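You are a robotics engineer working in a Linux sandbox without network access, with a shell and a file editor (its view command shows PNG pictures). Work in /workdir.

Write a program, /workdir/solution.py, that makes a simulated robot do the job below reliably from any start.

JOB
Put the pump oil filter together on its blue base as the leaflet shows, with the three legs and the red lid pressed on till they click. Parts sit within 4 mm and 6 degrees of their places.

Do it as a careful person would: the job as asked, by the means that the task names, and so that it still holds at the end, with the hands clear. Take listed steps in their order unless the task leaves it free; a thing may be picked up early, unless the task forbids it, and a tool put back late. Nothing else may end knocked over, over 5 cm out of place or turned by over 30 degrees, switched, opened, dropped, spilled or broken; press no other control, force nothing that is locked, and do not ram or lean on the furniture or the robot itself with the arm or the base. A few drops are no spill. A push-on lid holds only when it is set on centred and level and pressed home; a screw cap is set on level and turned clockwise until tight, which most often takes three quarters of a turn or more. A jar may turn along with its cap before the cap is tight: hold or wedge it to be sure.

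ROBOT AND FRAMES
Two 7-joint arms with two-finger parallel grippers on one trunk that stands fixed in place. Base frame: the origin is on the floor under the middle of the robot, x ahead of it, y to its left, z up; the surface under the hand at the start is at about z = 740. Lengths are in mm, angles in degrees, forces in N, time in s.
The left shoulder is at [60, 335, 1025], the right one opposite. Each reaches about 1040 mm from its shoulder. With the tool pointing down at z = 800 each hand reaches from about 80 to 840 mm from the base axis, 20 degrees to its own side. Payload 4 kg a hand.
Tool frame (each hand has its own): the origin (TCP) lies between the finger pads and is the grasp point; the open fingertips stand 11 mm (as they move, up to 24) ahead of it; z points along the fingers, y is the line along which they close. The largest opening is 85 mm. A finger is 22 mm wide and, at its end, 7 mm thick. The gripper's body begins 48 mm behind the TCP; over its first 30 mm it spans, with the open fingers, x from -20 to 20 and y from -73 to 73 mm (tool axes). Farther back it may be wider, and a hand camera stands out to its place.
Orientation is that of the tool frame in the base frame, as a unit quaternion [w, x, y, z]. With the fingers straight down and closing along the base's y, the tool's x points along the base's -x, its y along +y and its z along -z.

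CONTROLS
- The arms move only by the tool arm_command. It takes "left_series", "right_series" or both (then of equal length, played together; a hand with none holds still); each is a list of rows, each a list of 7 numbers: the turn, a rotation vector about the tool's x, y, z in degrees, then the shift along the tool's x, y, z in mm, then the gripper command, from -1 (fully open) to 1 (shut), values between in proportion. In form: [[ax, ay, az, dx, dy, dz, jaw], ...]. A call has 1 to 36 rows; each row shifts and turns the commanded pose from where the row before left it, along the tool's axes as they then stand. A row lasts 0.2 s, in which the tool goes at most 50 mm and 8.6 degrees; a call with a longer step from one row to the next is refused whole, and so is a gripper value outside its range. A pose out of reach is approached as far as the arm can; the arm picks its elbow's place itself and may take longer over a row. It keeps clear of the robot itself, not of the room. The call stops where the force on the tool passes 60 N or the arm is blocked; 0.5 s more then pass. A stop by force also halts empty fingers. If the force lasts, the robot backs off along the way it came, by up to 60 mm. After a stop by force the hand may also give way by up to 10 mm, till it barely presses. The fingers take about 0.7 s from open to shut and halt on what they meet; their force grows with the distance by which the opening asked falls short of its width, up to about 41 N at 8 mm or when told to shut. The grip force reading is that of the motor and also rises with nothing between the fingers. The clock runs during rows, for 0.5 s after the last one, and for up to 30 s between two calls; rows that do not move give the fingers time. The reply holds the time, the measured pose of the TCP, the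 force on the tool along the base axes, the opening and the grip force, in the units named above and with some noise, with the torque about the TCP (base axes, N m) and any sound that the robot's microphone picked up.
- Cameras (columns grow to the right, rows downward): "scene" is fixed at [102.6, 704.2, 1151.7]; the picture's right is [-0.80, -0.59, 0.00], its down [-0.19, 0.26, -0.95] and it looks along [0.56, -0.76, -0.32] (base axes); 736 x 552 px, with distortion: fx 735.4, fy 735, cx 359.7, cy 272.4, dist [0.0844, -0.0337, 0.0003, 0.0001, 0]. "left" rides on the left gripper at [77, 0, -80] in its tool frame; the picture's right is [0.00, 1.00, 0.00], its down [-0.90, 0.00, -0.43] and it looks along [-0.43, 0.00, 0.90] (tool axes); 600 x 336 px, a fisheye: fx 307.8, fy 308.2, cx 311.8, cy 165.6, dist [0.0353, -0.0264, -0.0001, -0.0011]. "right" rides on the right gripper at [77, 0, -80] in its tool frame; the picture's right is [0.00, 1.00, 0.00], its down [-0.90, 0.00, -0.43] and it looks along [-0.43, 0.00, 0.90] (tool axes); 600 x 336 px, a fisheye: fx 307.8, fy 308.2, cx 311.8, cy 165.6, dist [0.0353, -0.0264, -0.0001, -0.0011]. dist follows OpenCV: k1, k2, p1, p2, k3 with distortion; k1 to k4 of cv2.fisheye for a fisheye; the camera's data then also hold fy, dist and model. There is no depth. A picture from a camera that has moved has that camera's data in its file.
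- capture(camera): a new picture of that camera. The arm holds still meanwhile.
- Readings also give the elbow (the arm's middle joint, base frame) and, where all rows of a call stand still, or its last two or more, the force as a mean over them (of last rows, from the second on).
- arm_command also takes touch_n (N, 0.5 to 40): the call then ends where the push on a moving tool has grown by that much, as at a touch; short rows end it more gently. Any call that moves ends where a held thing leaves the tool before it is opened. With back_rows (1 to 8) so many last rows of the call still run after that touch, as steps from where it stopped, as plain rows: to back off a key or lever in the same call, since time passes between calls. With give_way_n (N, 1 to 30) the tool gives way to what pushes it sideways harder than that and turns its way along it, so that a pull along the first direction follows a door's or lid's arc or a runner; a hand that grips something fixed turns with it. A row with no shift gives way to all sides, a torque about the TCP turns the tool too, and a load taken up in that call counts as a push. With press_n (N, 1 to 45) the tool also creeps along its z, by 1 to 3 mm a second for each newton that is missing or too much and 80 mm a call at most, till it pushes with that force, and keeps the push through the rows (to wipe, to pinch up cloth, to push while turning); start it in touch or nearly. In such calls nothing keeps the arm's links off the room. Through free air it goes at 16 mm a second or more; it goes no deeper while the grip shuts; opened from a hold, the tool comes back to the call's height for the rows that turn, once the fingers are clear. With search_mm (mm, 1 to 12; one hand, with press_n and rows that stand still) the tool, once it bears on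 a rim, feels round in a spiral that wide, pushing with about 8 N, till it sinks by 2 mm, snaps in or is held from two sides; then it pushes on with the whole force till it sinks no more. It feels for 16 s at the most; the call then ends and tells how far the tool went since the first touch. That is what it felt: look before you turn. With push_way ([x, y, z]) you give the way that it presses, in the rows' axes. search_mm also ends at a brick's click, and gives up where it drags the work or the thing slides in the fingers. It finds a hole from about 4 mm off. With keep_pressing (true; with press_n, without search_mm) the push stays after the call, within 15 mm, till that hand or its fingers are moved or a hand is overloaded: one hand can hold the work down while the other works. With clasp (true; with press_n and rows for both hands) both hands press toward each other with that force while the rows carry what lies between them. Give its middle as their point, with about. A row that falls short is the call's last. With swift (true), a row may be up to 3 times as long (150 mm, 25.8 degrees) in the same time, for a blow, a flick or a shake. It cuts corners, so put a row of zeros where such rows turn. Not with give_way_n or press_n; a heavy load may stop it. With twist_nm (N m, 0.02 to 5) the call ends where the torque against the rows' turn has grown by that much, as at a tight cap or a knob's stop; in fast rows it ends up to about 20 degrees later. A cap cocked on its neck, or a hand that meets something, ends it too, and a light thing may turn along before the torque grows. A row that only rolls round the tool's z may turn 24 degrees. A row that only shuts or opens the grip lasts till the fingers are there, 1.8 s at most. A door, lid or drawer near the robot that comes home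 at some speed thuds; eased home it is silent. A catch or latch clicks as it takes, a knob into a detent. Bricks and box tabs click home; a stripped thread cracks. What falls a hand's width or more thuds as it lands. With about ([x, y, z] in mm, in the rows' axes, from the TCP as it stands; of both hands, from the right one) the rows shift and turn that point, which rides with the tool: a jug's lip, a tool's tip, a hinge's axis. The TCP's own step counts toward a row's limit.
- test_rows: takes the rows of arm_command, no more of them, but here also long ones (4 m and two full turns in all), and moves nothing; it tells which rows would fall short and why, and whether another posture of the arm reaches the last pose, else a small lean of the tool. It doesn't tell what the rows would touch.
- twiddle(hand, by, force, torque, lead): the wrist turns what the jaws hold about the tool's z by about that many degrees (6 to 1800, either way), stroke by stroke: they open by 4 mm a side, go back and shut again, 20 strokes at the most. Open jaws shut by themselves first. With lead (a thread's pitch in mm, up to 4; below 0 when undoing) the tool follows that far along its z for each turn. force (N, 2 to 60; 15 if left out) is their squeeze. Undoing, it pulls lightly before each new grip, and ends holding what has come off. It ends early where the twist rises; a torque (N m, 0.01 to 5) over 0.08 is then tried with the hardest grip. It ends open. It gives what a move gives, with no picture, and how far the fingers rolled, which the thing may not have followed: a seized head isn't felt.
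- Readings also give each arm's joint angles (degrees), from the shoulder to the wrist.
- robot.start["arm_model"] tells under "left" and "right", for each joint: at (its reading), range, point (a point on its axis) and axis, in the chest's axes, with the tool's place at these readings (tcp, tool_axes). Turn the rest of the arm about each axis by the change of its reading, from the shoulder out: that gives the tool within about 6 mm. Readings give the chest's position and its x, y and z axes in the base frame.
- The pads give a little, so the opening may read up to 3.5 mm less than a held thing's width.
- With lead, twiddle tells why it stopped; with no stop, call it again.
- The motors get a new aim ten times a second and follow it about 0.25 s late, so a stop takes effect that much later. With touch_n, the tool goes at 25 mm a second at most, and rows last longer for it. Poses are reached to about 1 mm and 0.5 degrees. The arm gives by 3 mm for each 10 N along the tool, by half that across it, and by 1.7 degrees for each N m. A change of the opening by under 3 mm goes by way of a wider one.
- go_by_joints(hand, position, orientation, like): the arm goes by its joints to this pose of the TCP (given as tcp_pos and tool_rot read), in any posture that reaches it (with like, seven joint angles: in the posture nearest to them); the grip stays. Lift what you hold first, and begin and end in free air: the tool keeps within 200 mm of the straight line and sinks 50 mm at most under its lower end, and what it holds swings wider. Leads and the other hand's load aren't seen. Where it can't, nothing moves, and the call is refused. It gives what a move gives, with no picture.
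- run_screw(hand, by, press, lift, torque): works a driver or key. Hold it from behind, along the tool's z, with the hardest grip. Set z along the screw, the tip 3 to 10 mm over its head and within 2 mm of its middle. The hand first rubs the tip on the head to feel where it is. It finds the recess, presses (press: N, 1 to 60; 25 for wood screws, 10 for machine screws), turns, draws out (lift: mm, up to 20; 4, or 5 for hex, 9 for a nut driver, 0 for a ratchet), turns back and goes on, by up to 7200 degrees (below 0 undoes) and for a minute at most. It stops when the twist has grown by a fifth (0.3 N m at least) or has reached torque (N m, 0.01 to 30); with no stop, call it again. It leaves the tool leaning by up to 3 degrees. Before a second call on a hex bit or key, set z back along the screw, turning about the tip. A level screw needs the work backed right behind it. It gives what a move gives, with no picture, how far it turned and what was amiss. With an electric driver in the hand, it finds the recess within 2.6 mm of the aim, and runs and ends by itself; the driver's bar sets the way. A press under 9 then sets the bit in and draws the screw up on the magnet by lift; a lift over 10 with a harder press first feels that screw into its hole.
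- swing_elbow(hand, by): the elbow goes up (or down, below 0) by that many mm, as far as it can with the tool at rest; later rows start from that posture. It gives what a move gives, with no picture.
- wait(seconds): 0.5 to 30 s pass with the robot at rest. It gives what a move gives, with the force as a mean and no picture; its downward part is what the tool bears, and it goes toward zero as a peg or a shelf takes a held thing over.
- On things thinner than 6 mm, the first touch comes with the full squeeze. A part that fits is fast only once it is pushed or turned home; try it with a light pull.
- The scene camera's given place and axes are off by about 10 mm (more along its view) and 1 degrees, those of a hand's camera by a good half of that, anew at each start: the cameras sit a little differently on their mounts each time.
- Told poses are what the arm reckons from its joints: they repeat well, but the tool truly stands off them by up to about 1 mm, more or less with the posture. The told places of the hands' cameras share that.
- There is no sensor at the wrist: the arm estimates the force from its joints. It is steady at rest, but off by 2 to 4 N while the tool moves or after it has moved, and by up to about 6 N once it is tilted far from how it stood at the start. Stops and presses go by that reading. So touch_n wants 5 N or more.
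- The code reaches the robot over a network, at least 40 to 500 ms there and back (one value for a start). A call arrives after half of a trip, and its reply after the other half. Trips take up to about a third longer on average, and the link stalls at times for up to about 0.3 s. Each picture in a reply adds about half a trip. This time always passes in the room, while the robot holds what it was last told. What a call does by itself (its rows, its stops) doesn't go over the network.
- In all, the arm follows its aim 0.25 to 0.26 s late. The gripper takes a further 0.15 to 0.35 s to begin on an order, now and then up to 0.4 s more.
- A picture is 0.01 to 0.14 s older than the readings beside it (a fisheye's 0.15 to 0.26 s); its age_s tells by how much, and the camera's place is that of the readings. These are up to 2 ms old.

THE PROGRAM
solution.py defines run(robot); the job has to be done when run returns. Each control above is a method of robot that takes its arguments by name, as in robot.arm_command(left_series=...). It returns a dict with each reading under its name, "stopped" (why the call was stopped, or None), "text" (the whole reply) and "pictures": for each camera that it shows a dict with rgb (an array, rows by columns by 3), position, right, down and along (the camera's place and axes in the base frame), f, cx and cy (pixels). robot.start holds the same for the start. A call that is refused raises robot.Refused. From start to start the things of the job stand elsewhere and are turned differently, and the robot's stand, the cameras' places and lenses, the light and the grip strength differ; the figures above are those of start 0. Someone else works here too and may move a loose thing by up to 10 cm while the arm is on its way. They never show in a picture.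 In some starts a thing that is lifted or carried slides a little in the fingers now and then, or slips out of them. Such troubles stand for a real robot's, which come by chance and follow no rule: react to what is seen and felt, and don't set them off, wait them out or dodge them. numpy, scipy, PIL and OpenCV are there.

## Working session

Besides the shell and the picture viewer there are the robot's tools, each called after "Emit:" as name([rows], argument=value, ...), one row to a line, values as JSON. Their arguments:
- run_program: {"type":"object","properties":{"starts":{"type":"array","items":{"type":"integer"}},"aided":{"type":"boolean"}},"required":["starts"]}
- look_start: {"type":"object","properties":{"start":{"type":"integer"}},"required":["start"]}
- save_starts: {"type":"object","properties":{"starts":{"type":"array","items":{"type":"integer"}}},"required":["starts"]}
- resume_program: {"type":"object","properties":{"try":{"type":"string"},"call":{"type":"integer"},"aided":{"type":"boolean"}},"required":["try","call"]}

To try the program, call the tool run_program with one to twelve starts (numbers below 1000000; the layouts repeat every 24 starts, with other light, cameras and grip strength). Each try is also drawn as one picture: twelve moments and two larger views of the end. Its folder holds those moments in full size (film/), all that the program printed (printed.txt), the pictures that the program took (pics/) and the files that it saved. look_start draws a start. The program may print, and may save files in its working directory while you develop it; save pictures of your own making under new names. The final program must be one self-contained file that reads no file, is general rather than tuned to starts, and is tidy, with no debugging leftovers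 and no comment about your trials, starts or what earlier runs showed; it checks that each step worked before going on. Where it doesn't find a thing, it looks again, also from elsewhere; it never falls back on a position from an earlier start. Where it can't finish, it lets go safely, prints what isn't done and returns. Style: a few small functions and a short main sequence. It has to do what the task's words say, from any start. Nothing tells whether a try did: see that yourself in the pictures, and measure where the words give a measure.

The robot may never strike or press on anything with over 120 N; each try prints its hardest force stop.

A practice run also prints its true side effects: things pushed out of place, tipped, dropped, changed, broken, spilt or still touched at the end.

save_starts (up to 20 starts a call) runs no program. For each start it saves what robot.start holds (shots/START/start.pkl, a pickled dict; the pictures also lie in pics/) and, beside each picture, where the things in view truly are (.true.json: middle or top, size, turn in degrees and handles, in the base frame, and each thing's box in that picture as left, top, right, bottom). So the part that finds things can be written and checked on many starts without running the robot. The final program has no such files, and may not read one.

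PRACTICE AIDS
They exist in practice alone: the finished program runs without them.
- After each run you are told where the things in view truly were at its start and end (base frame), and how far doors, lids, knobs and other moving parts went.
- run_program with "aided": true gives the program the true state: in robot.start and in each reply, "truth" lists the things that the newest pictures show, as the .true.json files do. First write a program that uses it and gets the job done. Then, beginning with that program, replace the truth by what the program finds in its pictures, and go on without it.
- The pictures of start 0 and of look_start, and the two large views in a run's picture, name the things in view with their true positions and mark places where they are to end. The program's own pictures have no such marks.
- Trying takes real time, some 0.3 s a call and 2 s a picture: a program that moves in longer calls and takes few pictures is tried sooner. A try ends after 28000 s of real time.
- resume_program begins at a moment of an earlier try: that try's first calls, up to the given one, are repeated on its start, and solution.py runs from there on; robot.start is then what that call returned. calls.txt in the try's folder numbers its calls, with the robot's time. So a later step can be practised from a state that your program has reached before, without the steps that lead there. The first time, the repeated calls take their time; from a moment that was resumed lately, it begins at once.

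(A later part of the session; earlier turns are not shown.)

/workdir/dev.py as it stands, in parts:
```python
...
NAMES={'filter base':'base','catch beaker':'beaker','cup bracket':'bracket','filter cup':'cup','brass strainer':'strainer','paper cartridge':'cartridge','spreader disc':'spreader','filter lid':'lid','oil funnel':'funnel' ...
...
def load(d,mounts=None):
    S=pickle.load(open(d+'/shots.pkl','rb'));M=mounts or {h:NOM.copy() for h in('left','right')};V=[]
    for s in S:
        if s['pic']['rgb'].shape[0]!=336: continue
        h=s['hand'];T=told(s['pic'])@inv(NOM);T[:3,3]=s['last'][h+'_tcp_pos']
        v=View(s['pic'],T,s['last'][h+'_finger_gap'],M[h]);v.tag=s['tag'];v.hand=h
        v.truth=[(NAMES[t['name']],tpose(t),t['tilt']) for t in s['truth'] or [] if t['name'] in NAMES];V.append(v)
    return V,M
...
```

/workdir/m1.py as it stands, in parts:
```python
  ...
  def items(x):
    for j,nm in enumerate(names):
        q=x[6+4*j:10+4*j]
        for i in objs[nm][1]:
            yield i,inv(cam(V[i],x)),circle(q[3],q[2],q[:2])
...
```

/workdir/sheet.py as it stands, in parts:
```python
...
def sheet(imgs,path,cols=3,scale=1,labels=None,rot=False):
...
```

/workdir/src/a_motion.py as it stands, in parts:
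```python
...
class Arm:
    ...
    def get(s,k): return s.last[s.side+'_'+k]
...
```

```bash
cd /workdir; cat src/a_motion.py src/a_task.py
```

```text
import numpy as np, pickle, cv2
from scipy.spatial.transform import Rotation as Rot
np.set_printoptions(precision=1,suppress=True,linewidth=200)
inv=np.linalg.inv
TABLE=740.
def pose(p=(0,0,0),rv=(0,0,0)):
    T=np.eye(4);T[:3,:3]=cv2.Rodrigues(np.radians(np.array(rv,float)))[0];T[:3,3]=p;return T
def rotvec(T): return Rot.from_matrix(T[:3,:3]).as_rotvec(degrees=True)
def at(T,P): return np.asarray(P)@T[:3,:3].T+T[:3,3]
def up(d): return pose((0,0,d))
def spin(a): return pose(rv=(0,0,a))
def wrap(a): return (a+180)%360-180
FLIP=pose(rv=(180,0,0))
def tool(p,heading=0,pitch=0): return pose(p,(0,0,heading))@pose(rv=(0,-pitch,0))@FLIP
def split(T):
    x,y,z,w=Rot.from_matrix((T@FLIP)[:3,:3]).as_quat()
    h=wrap(np.degrees(2*np.arctan2(z,w)))
    return h,rotvec(spin(-h)@T@FLIP)
def tip(gap): return np.interp(gap,[0,16,28,44,60,85],[24,24.5,23.8,22,19,11])
def hull(gap):
    P=[(x,s*(gap/2+out),tip(gap)-back) for s in(-1,1) for back,outs,xs in((0,(0,7),11),(18,(8,),11),(36,(14,),13),(46,(22,31),14),(60,(31,),20)) for out in outs for x in(-xs,0,xs)]
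    P+=[(x,y,-48) for x in(-20,0,20) for y in range(-48,49,12)]
    P+=[(x,y,z) for x,z in((45,-62),(65,-62),(85,-66),(105,-78)) for y in range(-40,41,16)]
    P+=[(48*np.cos(a),48*np.sin(a),z) for a in np.arange(12)*np.pi/6 for z in(-85,-150,-230)]
    return np.array(P,float)
def clearance(T,gap,posts):
    P=at(T,hull(gap));d=np.hypot(P[:,None,0]-posts[:,0],P[:,None,1]-posts[:,1])-posts[:,2]
    return np.maximum(d,P[:,None,2]-posts[:,3]).min()
class Arm:
    shots=[]
    def __init__(s,robot,side):
        s.r=robot;s.side=side;s.last=robot.start;s.jaw=-1;s.sign=1 if side=='left' else -1
        s.sh=np.array([60,335*s.sign,1025.])
    def get(s,k): return s.last[s.side+'_'+k]
    @property
    def T(s):
        q=s.get('tool_rot');T=pose(s.get('tcp_pos'));T[:3,:3]=Rot.from_quat([*q[1:],q[0]]).as_matrix();return T
    def az(s,T): return np.degrees(np.arctan2(T[1,3]-s.sh[1],T[0,3]-s.sh[0]))
    def wrist(s,T): return T[:3,3]-309*T[:3,2]-s.sh
    def strain(s,T):
        v=s.wrist(T);d=np.linalg.norm(v)
        if not 290<d<722: return 1e3
        u=v/d;n=np.array([0,0,1])-u[2]*u;n/=np.linalg.norm(n)
        a=(421**2-314**2+d*d)/(2*d);fore=(v-a*u-np.sqrt(421**2-a*a)*n)/314
        side=np.cross(n,u);z=T[:3,2]
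        bend=np.degrees(np.arctan2(z@np.cross(side,fore),z@fore));lean=np.degrees(np.arcsin(abs(z@side)))
        turn=abs(wrap(split(T)[0]-s.az(T)))
        return (max(0,d-680)/20)**2+(max(0,25-np.hypot(max(bend,0),lean))/5)**2+(max(0,bend-100)/4)**2+(turn/90)**2+(max(0,turn-140)/10)**2+(max(0,-s.sign*T[1,3])/200)**2
    def reachable(s,T):
        v=s.wrist(T);r=np.hypot(*v[:2]);over=r-np.sqrt(715**2-v[2]**2)
        return pose((*(-v[:2]/r*max(over,0)),0))@T
    def rows(s,goals,step):
        A=s.T;h0,s0=split(A);g=s.az(A)-s.sign*s.get('joint angles')[6];h0=g+wrap(h0-g)
        out=[]
        for B in goals:
            h1,s1=split(B);p0=A[:3,3].copy();p1=B[:3,3]
            h1=h0+wrap(h1-h0) if abs(wrap(h1-h0))<15 else s.az(B)+wrap(h1-s.az(B))
            n=int(max(1,np.ceil(np.linalg.norm(p1-p0)/step),np.ceil(np.hypot(h1-h0,np.linalg.norm(s1-s0))/7.5)))
            for t in np.arange(1,n+1)/n:
                N=pose(p0+t*(p1-p0),(0,0,h0+t*(h1-h0)))@pose(rv=s0+t*(s1-s0))@FLIP
                D=inv(A)@N;out.append([*map(float,rotvec(D)),*map(float,D[:3,3]),s.jaw]);A=N
            h0,s0=h1,s1
        return out
    def send(s,rows,**k):
        for i in range(0,len(rows),36):
            s.last=s.r.arm_command(**{s.side+'_series':rows[i:i+36]},**k)
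            if s.last['stopped']: break
    def log(s,tag,B=None):
        e='' if B is None else f'err {s.T[:3,3]-B[:3,3]} {rotvec(inv(B)@s.T)}'
        extra={k:str(v)[:110] for k,v in s.last.items() if not k.startswith(('left_','right_','chest','truth','text','pictures','clock','arm_model','stopped in')) and v and 'allow a turn' not in k}
        if 'as much as was' in str(s.last['stopped']): extra['stopped']='touch'
        print(f"{s.last['clock']:6.1f} {s.side[0]} {tag} {s.T[:3,3]} {e} F{s.get('ft_force')} gap {s.get('finger_gap')} g{s.get('gripper_force')} q {np.round(s.get('joint angles')).astype(int)} {extra or ''}")
    def move(s,*goals,step=40,still=1,tag='',**k):
        s.send(s.rows(goals,step)+[[0]*6+[s.jaw]]*still,**k);s.log(tag,goals[-1])
    def grip(s,gap):
        s.jaw=float(np.clip(1-2*gap/85,-1,1));s.send([[0]*6+[s.jaw]]);s.log(f'grip {gap}')
    def snap(s,tag='',cam=None):
        r=s.r.capture(camera=cam or s.side)
        Arm.shots.append(dict(tag=tag,hand=s.side,pic=r['pictures'][cam or s.side],last={k:v for k,v in s.last.items() if k!='pictures'},truth=r.get('truth')))
        return r
def save(): pickle.dump(Arm.shots,open('shots.pkl','wb'))
PINS=[(62*np.cos(np.radians(x)),62*np.sin(np.radians(x))) for x in (90,-25,205)]
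SIZE={'catch beaker':(27.5,78),'stand leg':(8,122),'filter cup':(30,86),'brass strainer':(22,10),'paper cartridge':(22,52),'spreader disc':(22,10),'filter lid':(30,28),'oil funnel':(28,56)}
def run(robot):
    try: job(robot)
    finally: save()
def job(robot):
    L,R=Arm(robot,'left'),Arm(robot,'right')
    W={};legs=[]
    def note(r):
        for t in r['truth']:
            if t['name']!='stand leg': W[t['name']]=t
        l=[t for t in r['truth'] if t['name']=='stand leg']
        if len(l)==3: legs[:]=l
        note.legs=l
    def show(*names):
        print('      TRUTH',*[(t['name'],t['centre'],t['yaw'],t['tilt']) for n in names for t in (note.legs if n=='stand leg' else [W[n]])])
    def look(a,tag): note(a.snap(tag))
    def park(a):
        T=tool((400,450*a.sign,1050),0,0)
        if np.abs(a.T-T).max()>5: a.move(a.reachable(up(max(0,1030-a.T[2,3]))@a.T),T,still=0,tag='park')
    note(robot.start)
    L.move(tool((450,450,1050),0,0)); R.move(tool((450,-420,1050),0,0))
    for a in (L,R):
        for x,y,pt in ((470,220,10),(620,200,25)):
            a.move(tool((x,y*a.sign,1040),0,pt),still=2);look(a,'over')
        park(a)
    rack=sorted(legs,key=lambda t:t['centre'][1]);rx,ry=rack[0]['centre'][:2]
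    def frame(n,off):
        b=W[n];return pose((*b['centre'][:2],b['foot_top_z'][0]),(0,0,b['yaw']))@pose((0,off,0))
    def base(): return frame('filter base',-14.5)
    def posts(*skip):
        P=[(*t['centre'][:2],SIZE[t['name']][0],t['foot_top_z'][1]) for t in [*W.values(),*legs] if t['name'] in SIZE and not any(t is k for k in skip)]
        P+=[(*at(base(),(x,y+14.5,0))[:2],22,751) for x in(-55,-20,20,55) for y in(-48,0,48)]
        if not any(W['cup bracket'] is k for k in skip):
            B=frame('cup bracket',-17.9);P+=[(*at(B,(x*k,y*k,0))[:2],r,B[2,3]+9) for x,y in PINS for k,r in((0,36),(.7,14),(1,13))]
        P+=[(rx,ry+y,25,752) for y in range(-60,110,20)]+[(rx,ry-55,15,775)]
        return np.array(P)
    def cost(a,T,gap,P): return a.strain(T)+(max(0,10-clearance(T,gap,P))/3)**2
    def travel(a,T,hang,P,**k):
        p,q=a.T[:2,3],T[:2,3];u=np.clip((P[:,:2]-p)@(q-p)/((q-p)@(q-p)+1e-6),0,1)
        near=np.linalg.norm(p+u[:,None]*(q-p)-P[:,:2],axis=1)<P[:,2]+120
        z=max([TABLE,*P[near,3]])+hang+25
        a.move(*[a.reachable(up(max(0,z-X[2,3]))@X) for X in(a.T,T)],T,still=2,**k)
    def carry(t,here,goal,grasps,width,room,hover,force,free=True,sink=4):
        name=t['name'];P=posts(t);best=[]
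        turns=[spin(h) for h in range(0,360,15)] if free else [np.eye(4)]
        for a in (L,R):
            for pen,G in grasps:
                c1,i=min((cost(a,here()@S@G,width+room,P),i) for i,S in enumerate(turns))
                c2,j=min((cost(a,up(hover/2)@goal()@S@G,width+8,P),i) for i,S in enumerate(turns))
                best.append((c1+c2+pen,len(best),a,G,turns[i],turns[j]))
        c,_,a,G,S1,S2=min(best);G1=here()@S1@G
        print('==',name,a.side,'cost',round(c,1),'G',G[:3,3],split(G),split(G1)[0],'clear',clearance(G1,width+room,P))
        park(R if a is L else L)
        a.jaw=1-2*min(85,width+room)/85
        for k in range(3):
            travel(a,a.reachable(up(60)@G1),30,posts(),tag='pre');look(a,name+' pre');show(name)
            N=here()@S1@G;moved=np.abs(N-G1).max()>2;G1=N
            if not moved: break
            print('MOVED')
        a.move(up(20)@G1,G1,step=15,still=2,tag='at');look(a,name+' at');show(name)
        if np.abs(here()@S1@G-G1).max()>3: print('MOVED LATE');a.move(up(80)@a.T);return False
        a.grip(0)
        a.move(up(35)@G1,step=12,still=2,tag='lift');look(a,name+' lift');show(name)
        G2=goal()@S2@G
        if not a.last['stopped'] and a.get('finger_gap')>width-6:
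            travel(a,up(hover)@G2,G[2,3]+5,P,tag='hover');look(a,name+' hover');show(name,'filter base')
        if a.get('finger_gap')<width-6:
            print('LOST',name);a.grip(85);a.move(a.reachable(up(100)@a.T));look(a,'lost');show(name);note(a.snap('lost','scene'));show(name);return False
        G2=goal()@S2@G
        a.move(up(hover-8)@G2,step=5,still=2,tag='near')
        a.move(up(-sink)@G2,step=3,touch_n=8,tag='down');look(a,name+' down');show(name)
        if force:
            a.move(up(-20)@a.T,step=2,touch_n=force,tag='press');show(name)
        a.grip(min(85,width+12))
        a.move(a.reachable(up(70)@a.T),step=20,still=2,tag='up');look(a,name+' after');show(name,'filter base')
        return True
    def round_part(t,width,low,goal,hover=30,force=0,room=22,sink=4):
        grasps=[((pt/15)**2,tool((0,0,low+11*abs(np.sin(np.radians(pt)))),0,pt)@up(-tip(width))) for pt in(0,8,16,24,32)]
        def here():
            u=t if t['name']=='stand leg' else W[t['name']]
            return pose((*u['centre'][:2],u['foot_top_z'][0]))
        for k in range(3):
            if t['name']!='stand leg': t=W[t['name']]
            if t['tilt']>5: print('LIES',t);return False
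            if carry(t,here,goal,grasps,width,room,hover,force,sink=sink): return True
            if t['name']=='stand leg': return False
    def on(x,y,z): return lambda: pose(at(base(),(x,y,z)))
    B=frame('cup bracket',-17.9);f=np.array(W['oil funnel']['centre'][:2])
    if W['oil funnel']['tilt']>5: print('funnel lies');return
    if min(np.linalg.norm(at(B,(x*k,y*k,0))[:2]-f)-r for x,y in PINS for k,r in((0,36),(.7,14),(1,13)))<34:
        if not round_part(W['oil funnel'],56,40,lambda:pose((rx,ry-55,752)),hover=40): return
    if not round_part(W['catch beaker'],55,52,on(0,0,11)): return
    for pin,leg in zip(PINS,rack):
        if not round_part(leg,16,80,on(*pin,11),hover=35,force=25,room=12): return
    grasps=[((pt/15)**2+(flip==0),spin(ang)@tool((52,0,1.5+11*abs(np.sin(np.radians(pt)))),flip,pt)@up(-tip(28))) for ang in(90,-25,205) for flip in(180,0) for pt in(0,8,16,24,-8,-16)]
    if not any(carry(W['cup bracket'],lambda:frame('cup bracket',-17.9),lambda:base()@up(117),grasps,28,20,35,0,free=False) for k in range(3)): return
    if not round_part(W['filter cup'],53,60,on(0,0,126-22),hover=45): return
    top=W['filter cup']['foot_top_z'][1]-TABLE;print('cup top',top)
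    def cup(z): return lambda: pose((*W['filter cup']['centre'][:2],TABLE+top+z))
    if not round_part(W['brass strainer'],44,3,cup(-1),hover=25,sink=0): return
    if not round_part(W['paper cartridge'],44,38,cup(-35),hover=55,sink=0): return
    if not round_part(W['spreader disc'],44,3,cup(-1),hover=25,sink=0): return
    if not round_part(W['filter lid'],60,2,cup(-9),hover=30,force=35): return
    lid=W['filter lid']
    if not round_part(W['oil funnel'],56,40,lambda:pose((*lid['centre'][:2],lid['foot_top_z'][1]-15)),hover=35,sink=8): return
    park(L);park(R);print('DONE')
```

View /workdir/start0/pics/000_scene.png

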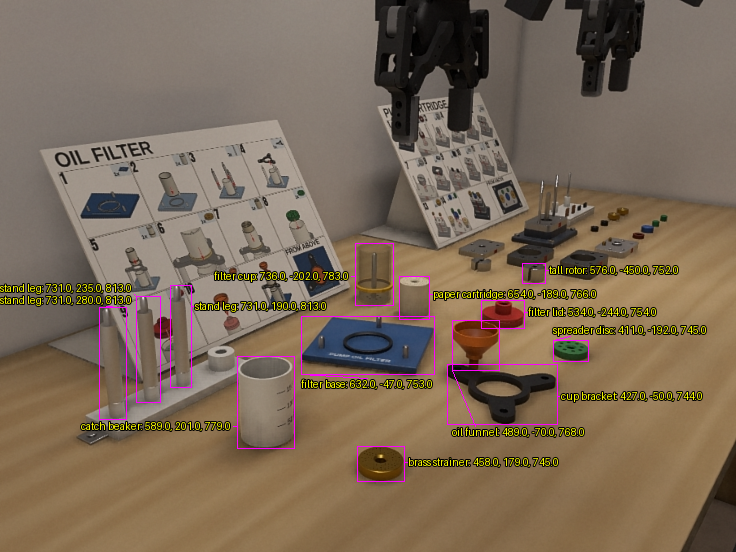

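```bash
cd /workdir; cat sheet.py; cat t4.py | head -60; cat > t5.py <<'E'
from dev import *
mounts=pickle.load(open('tmp/mounts.pkl','rb'));print(list(mounts))
for d in ['runs/009_start3','runs/009_start12']:
    V,M=load(d,mounts[d])
    ims=[v.picture['rgb'] for v in V if v.tag=='over']
    im=np.vstack([np.hstack(ims[:2]),np.hstack(ims[2:4])])
    cv2.imwrite(f'tmp/over_{d[-2:]}.png',cv2.resize(im,None,fx=1.5,fy=1.5,interpolation=cv2.INTER_CUBIC)[...,::-1])
E
python t5.py; ls tmp
```

```text
import pickle,sys,numpy as np,cv2
def sheet(imgs,path,cols=3,scale=1,labels=None,rot=False):
    out=[]
    for i,im in enumerate(imgs):
        im=np.ascontiguousarray(im[::-1,::-1] if rot else im)
        if scale!=1: im=cv2.resize(im,None,fx=scale,fy=scale,interpolation=cv2.INTER_CUBIC)
        im=im.copy()
        if im.ndim==2: im=cv2.cvtColor(im,cv2.COLOR_GRAY2RGB)
        cv2.putText(im,str(labels[i] if labels is not None else i),(4,16),0,0.55,(255,255,0),1,cv2.LINE_AA)
        out.append(im)
    h=max(i.shape[0] for i in out); w=max(i.shape[1] for i in out)
    rows=(len(out)+cols-1)//cols
    W=np.zeros((rows*h,cols*w,3),np.uint8)
    for i,im in enumerate(out): W[(i//cols)*h:(i//cols)*h+im.shape[0],(i%cols)*w:(i%cols)*w+im.shape[1]]=im
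    cv2.imwrite(path,W[:,:,::-1])
from dev import *
MS=pickle.load(open('tmp/mounts.pkl','rb'))
print({n:len(c) for n,c in CORES.items()})
st={n:[] for n in SHAPES}
for d in MS:
    V,M=load(d,MS[d]);legs=[T for n,T,t in V[1].truth if n=='leg']
    rack=[('rack',pose((*np.mean([T[:2,3] for T in legs],0),740)))] if len(legs)==3 else []
    W={}
    for h in M:
        c=np.vstack([v.colour[40:220:4,150:450:4].reshape(-1,3) for v in V if v.hand==h and v.tag=='over']);W[h]=np.median(c,0)
    print(d,W)
    for v in V:
        if v.tag.split()[-1] not in('pre','over'): continue
        for n,T in things(v)+rack:
            if T[2,3]>755 or (T[2,3]>745 and n!='leg'): continue
            px=v.project(at(inv(v.camera)@T,CORES[n]))[None];o=v.sample(v.open,px)[0]
            if o.mean()>.9: st[n].append(np.median(v.sample(v.colour,px)[0][o>.5],0)-W[v.hand])
    del V
for n,a in st.items():
    a=np.array(a);print(n,len(a),*np.percentile(a,(2,15,50,85,98),axis=0).T)
['runs/008_start0', 'runs/008_start1', 'runs/009_start11', 'runs/009_start12', 'runs/009_start13', 'runs/009_start16', 'runs/009_start19', 'runs/009_start20', 'runs/009_start21', 'runs/009_start22', 'runs/009_start3', 'runs/009_start4', 'runs/009_start5', 'runs/009_start7']
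a.png
b.png
mount_r0.npy
mounts.pkl
o1
o2
over_12.png
over_t3.png
scenes0.png
scenes1.png
scenes2.png
scenes3.png
```

View /workdir/tmp/over_12.png

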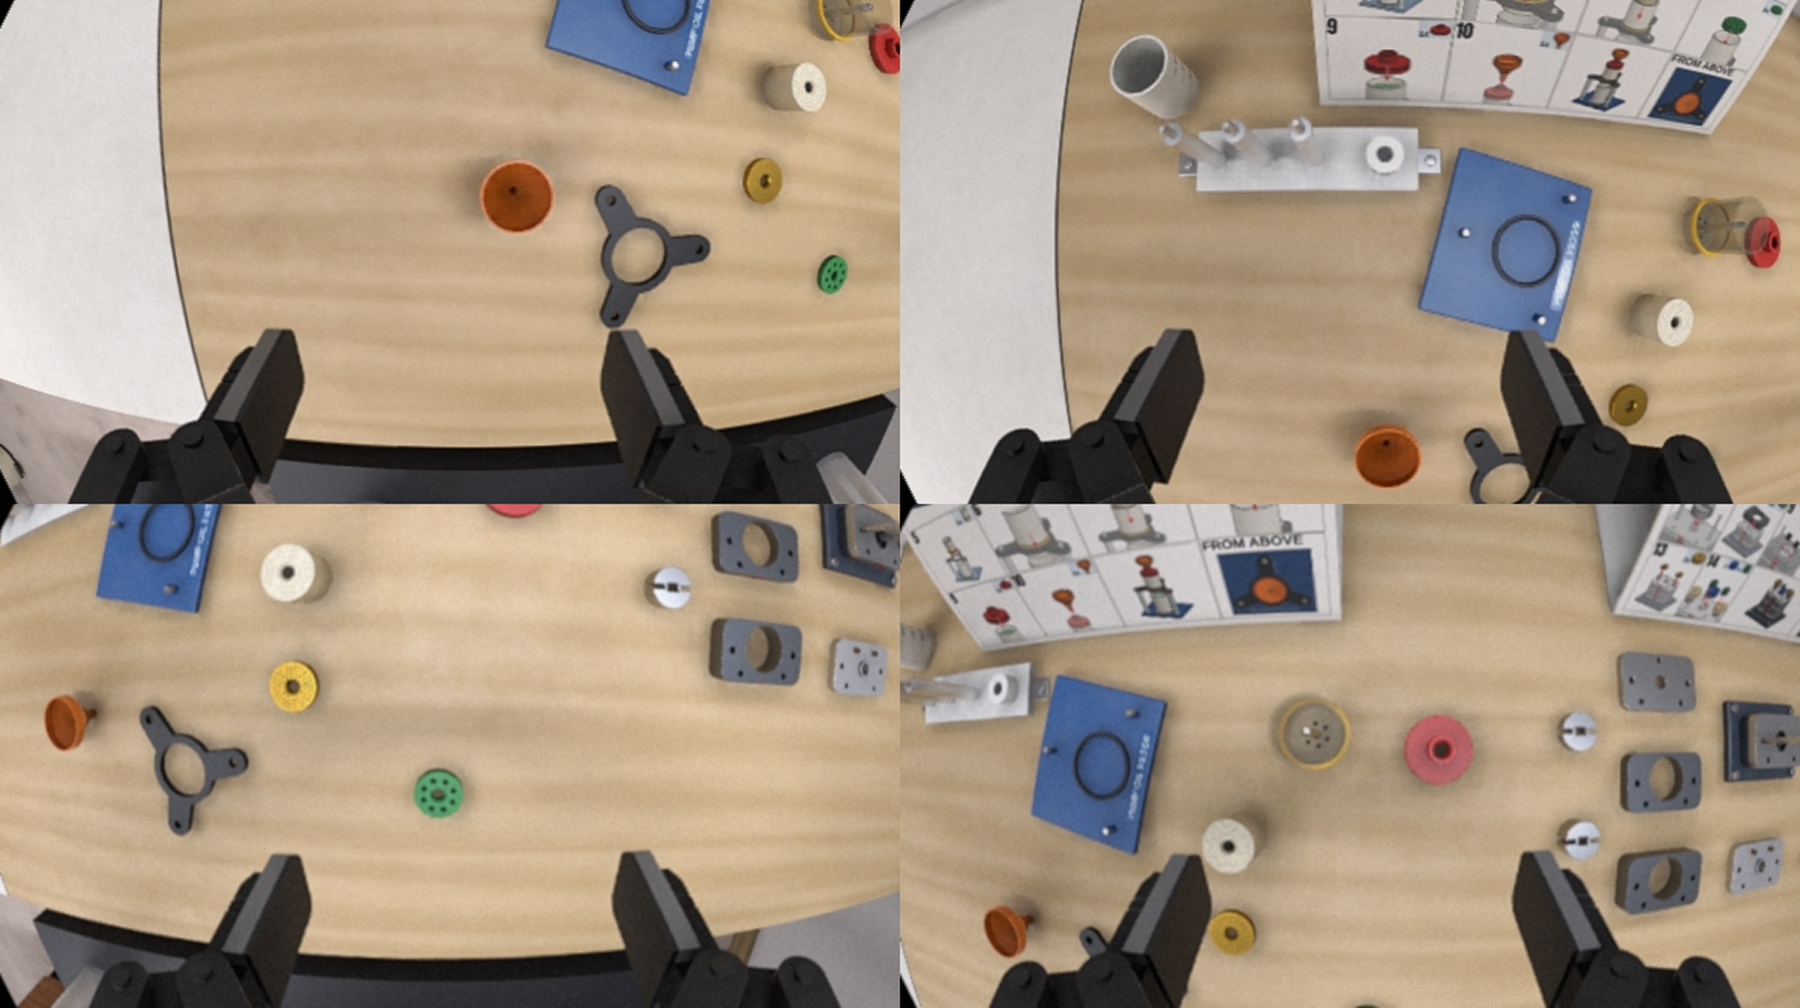

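View /workdir/tmp/over_t3.png

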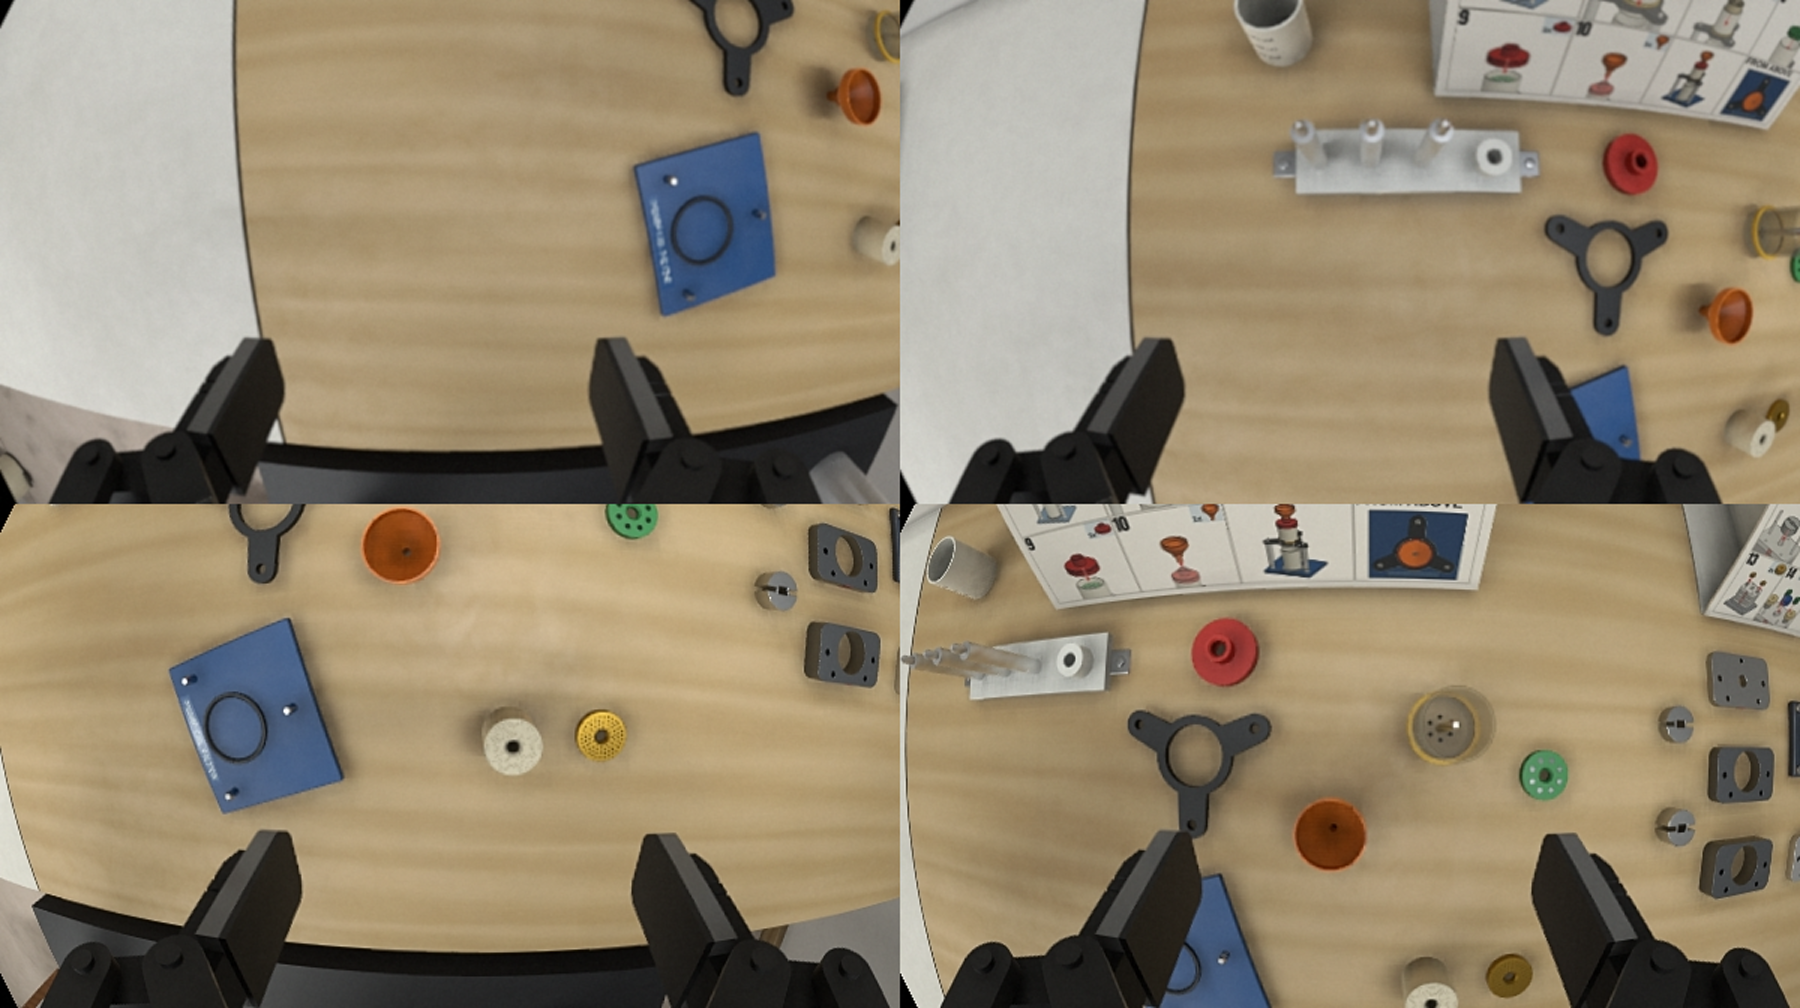

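```bash
cd /workdir; cat > t5.py <<'E'
from dev import *
zs=[];P=[]
for i in range(24):
    seen={}
    for f in glob.glob(f'shots/{i}/pics/*.true.json'):
        j=json.load(open(f));j=j if isinstance(j,list) else j.get('things',j)
        for t in j: seen[t['name']]=t
    zs.append(seen['filter base']['foot_top_z'][0] if 'filter base' in seen else 0)
    P+=[(i,n,t['centre'][:2]) for n,t in seen.items() if n in NAMES and n!='stand leg' and (t['centre'][0]>765 or abs(t['centre'][1])>400 or t['centre'][0]<385)]
print(zs);print(P)
mounts=pickle.load(open('tmp/mounts.pkl','rb'))
ims=[]
for d in ['runs/009_start3','runs/009_start12','runs/009_start20']:
    V,M=load(d,mounts[d]);V=[v for v in V if v.tag=='over']
    for v in V[1::2]:
        w=np.median(v.colour[100:220,150:450].reshape(-1,3),0);c=cv2.GaussianBlur(v.colour,(0,0),1.5)-w
        ims+=[v.picture['rgb'],np.uint8(np.clip(128+c[...,1]*800,0,255)),np.uint8(np.clip(128+c[...,2]*500,0,255))]
sheet(ims,'tmp/a.png',3,.8)
E
python t5.py
```

```text
[740.0, 740.0, 740.0, 740.0, 740.0, 740.0, 740.0, 740.0, 740.0, 740.0, 740.0, 740.0, 740.0, 740.0, 740.0, 740.0, 740.0, 740.0, 740.0, 740.0, 740.0, 740.0, 740.0, 740.0]
[(2, 'spreader disc', [384.0, 75.0]), (2, 'filter lid', [791.0, -213.0]), (3, 'catch beaker', [852.0, 266.0]), (4, 'brass strainer', [510.0, -422.0]), (8, 'filter cup', [367.0, -52.0]), (10, 'catch beaker', [545.0, 427.0]), (11, 'paper cartridge', [808.0, -186.0]), (11, 'spreader disc', [360.0, -210.0]), (11, 'oil funnel', [725.0, 424.0]), (12, 'catch beaker', [803.0, 385.0]), (14, 'catch beaker', [739.0, 446.0]), (16, 'paper cartridge', [365.0, -255.0]), (19, 'filter cup', [503.0, -407.0]), (19, 'brass strainer', [798.0, -408.0]), (20, 'catch beaker', [866.0, 184.0]), (23, 'cup bracket', [380.0, 34.0])]
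```

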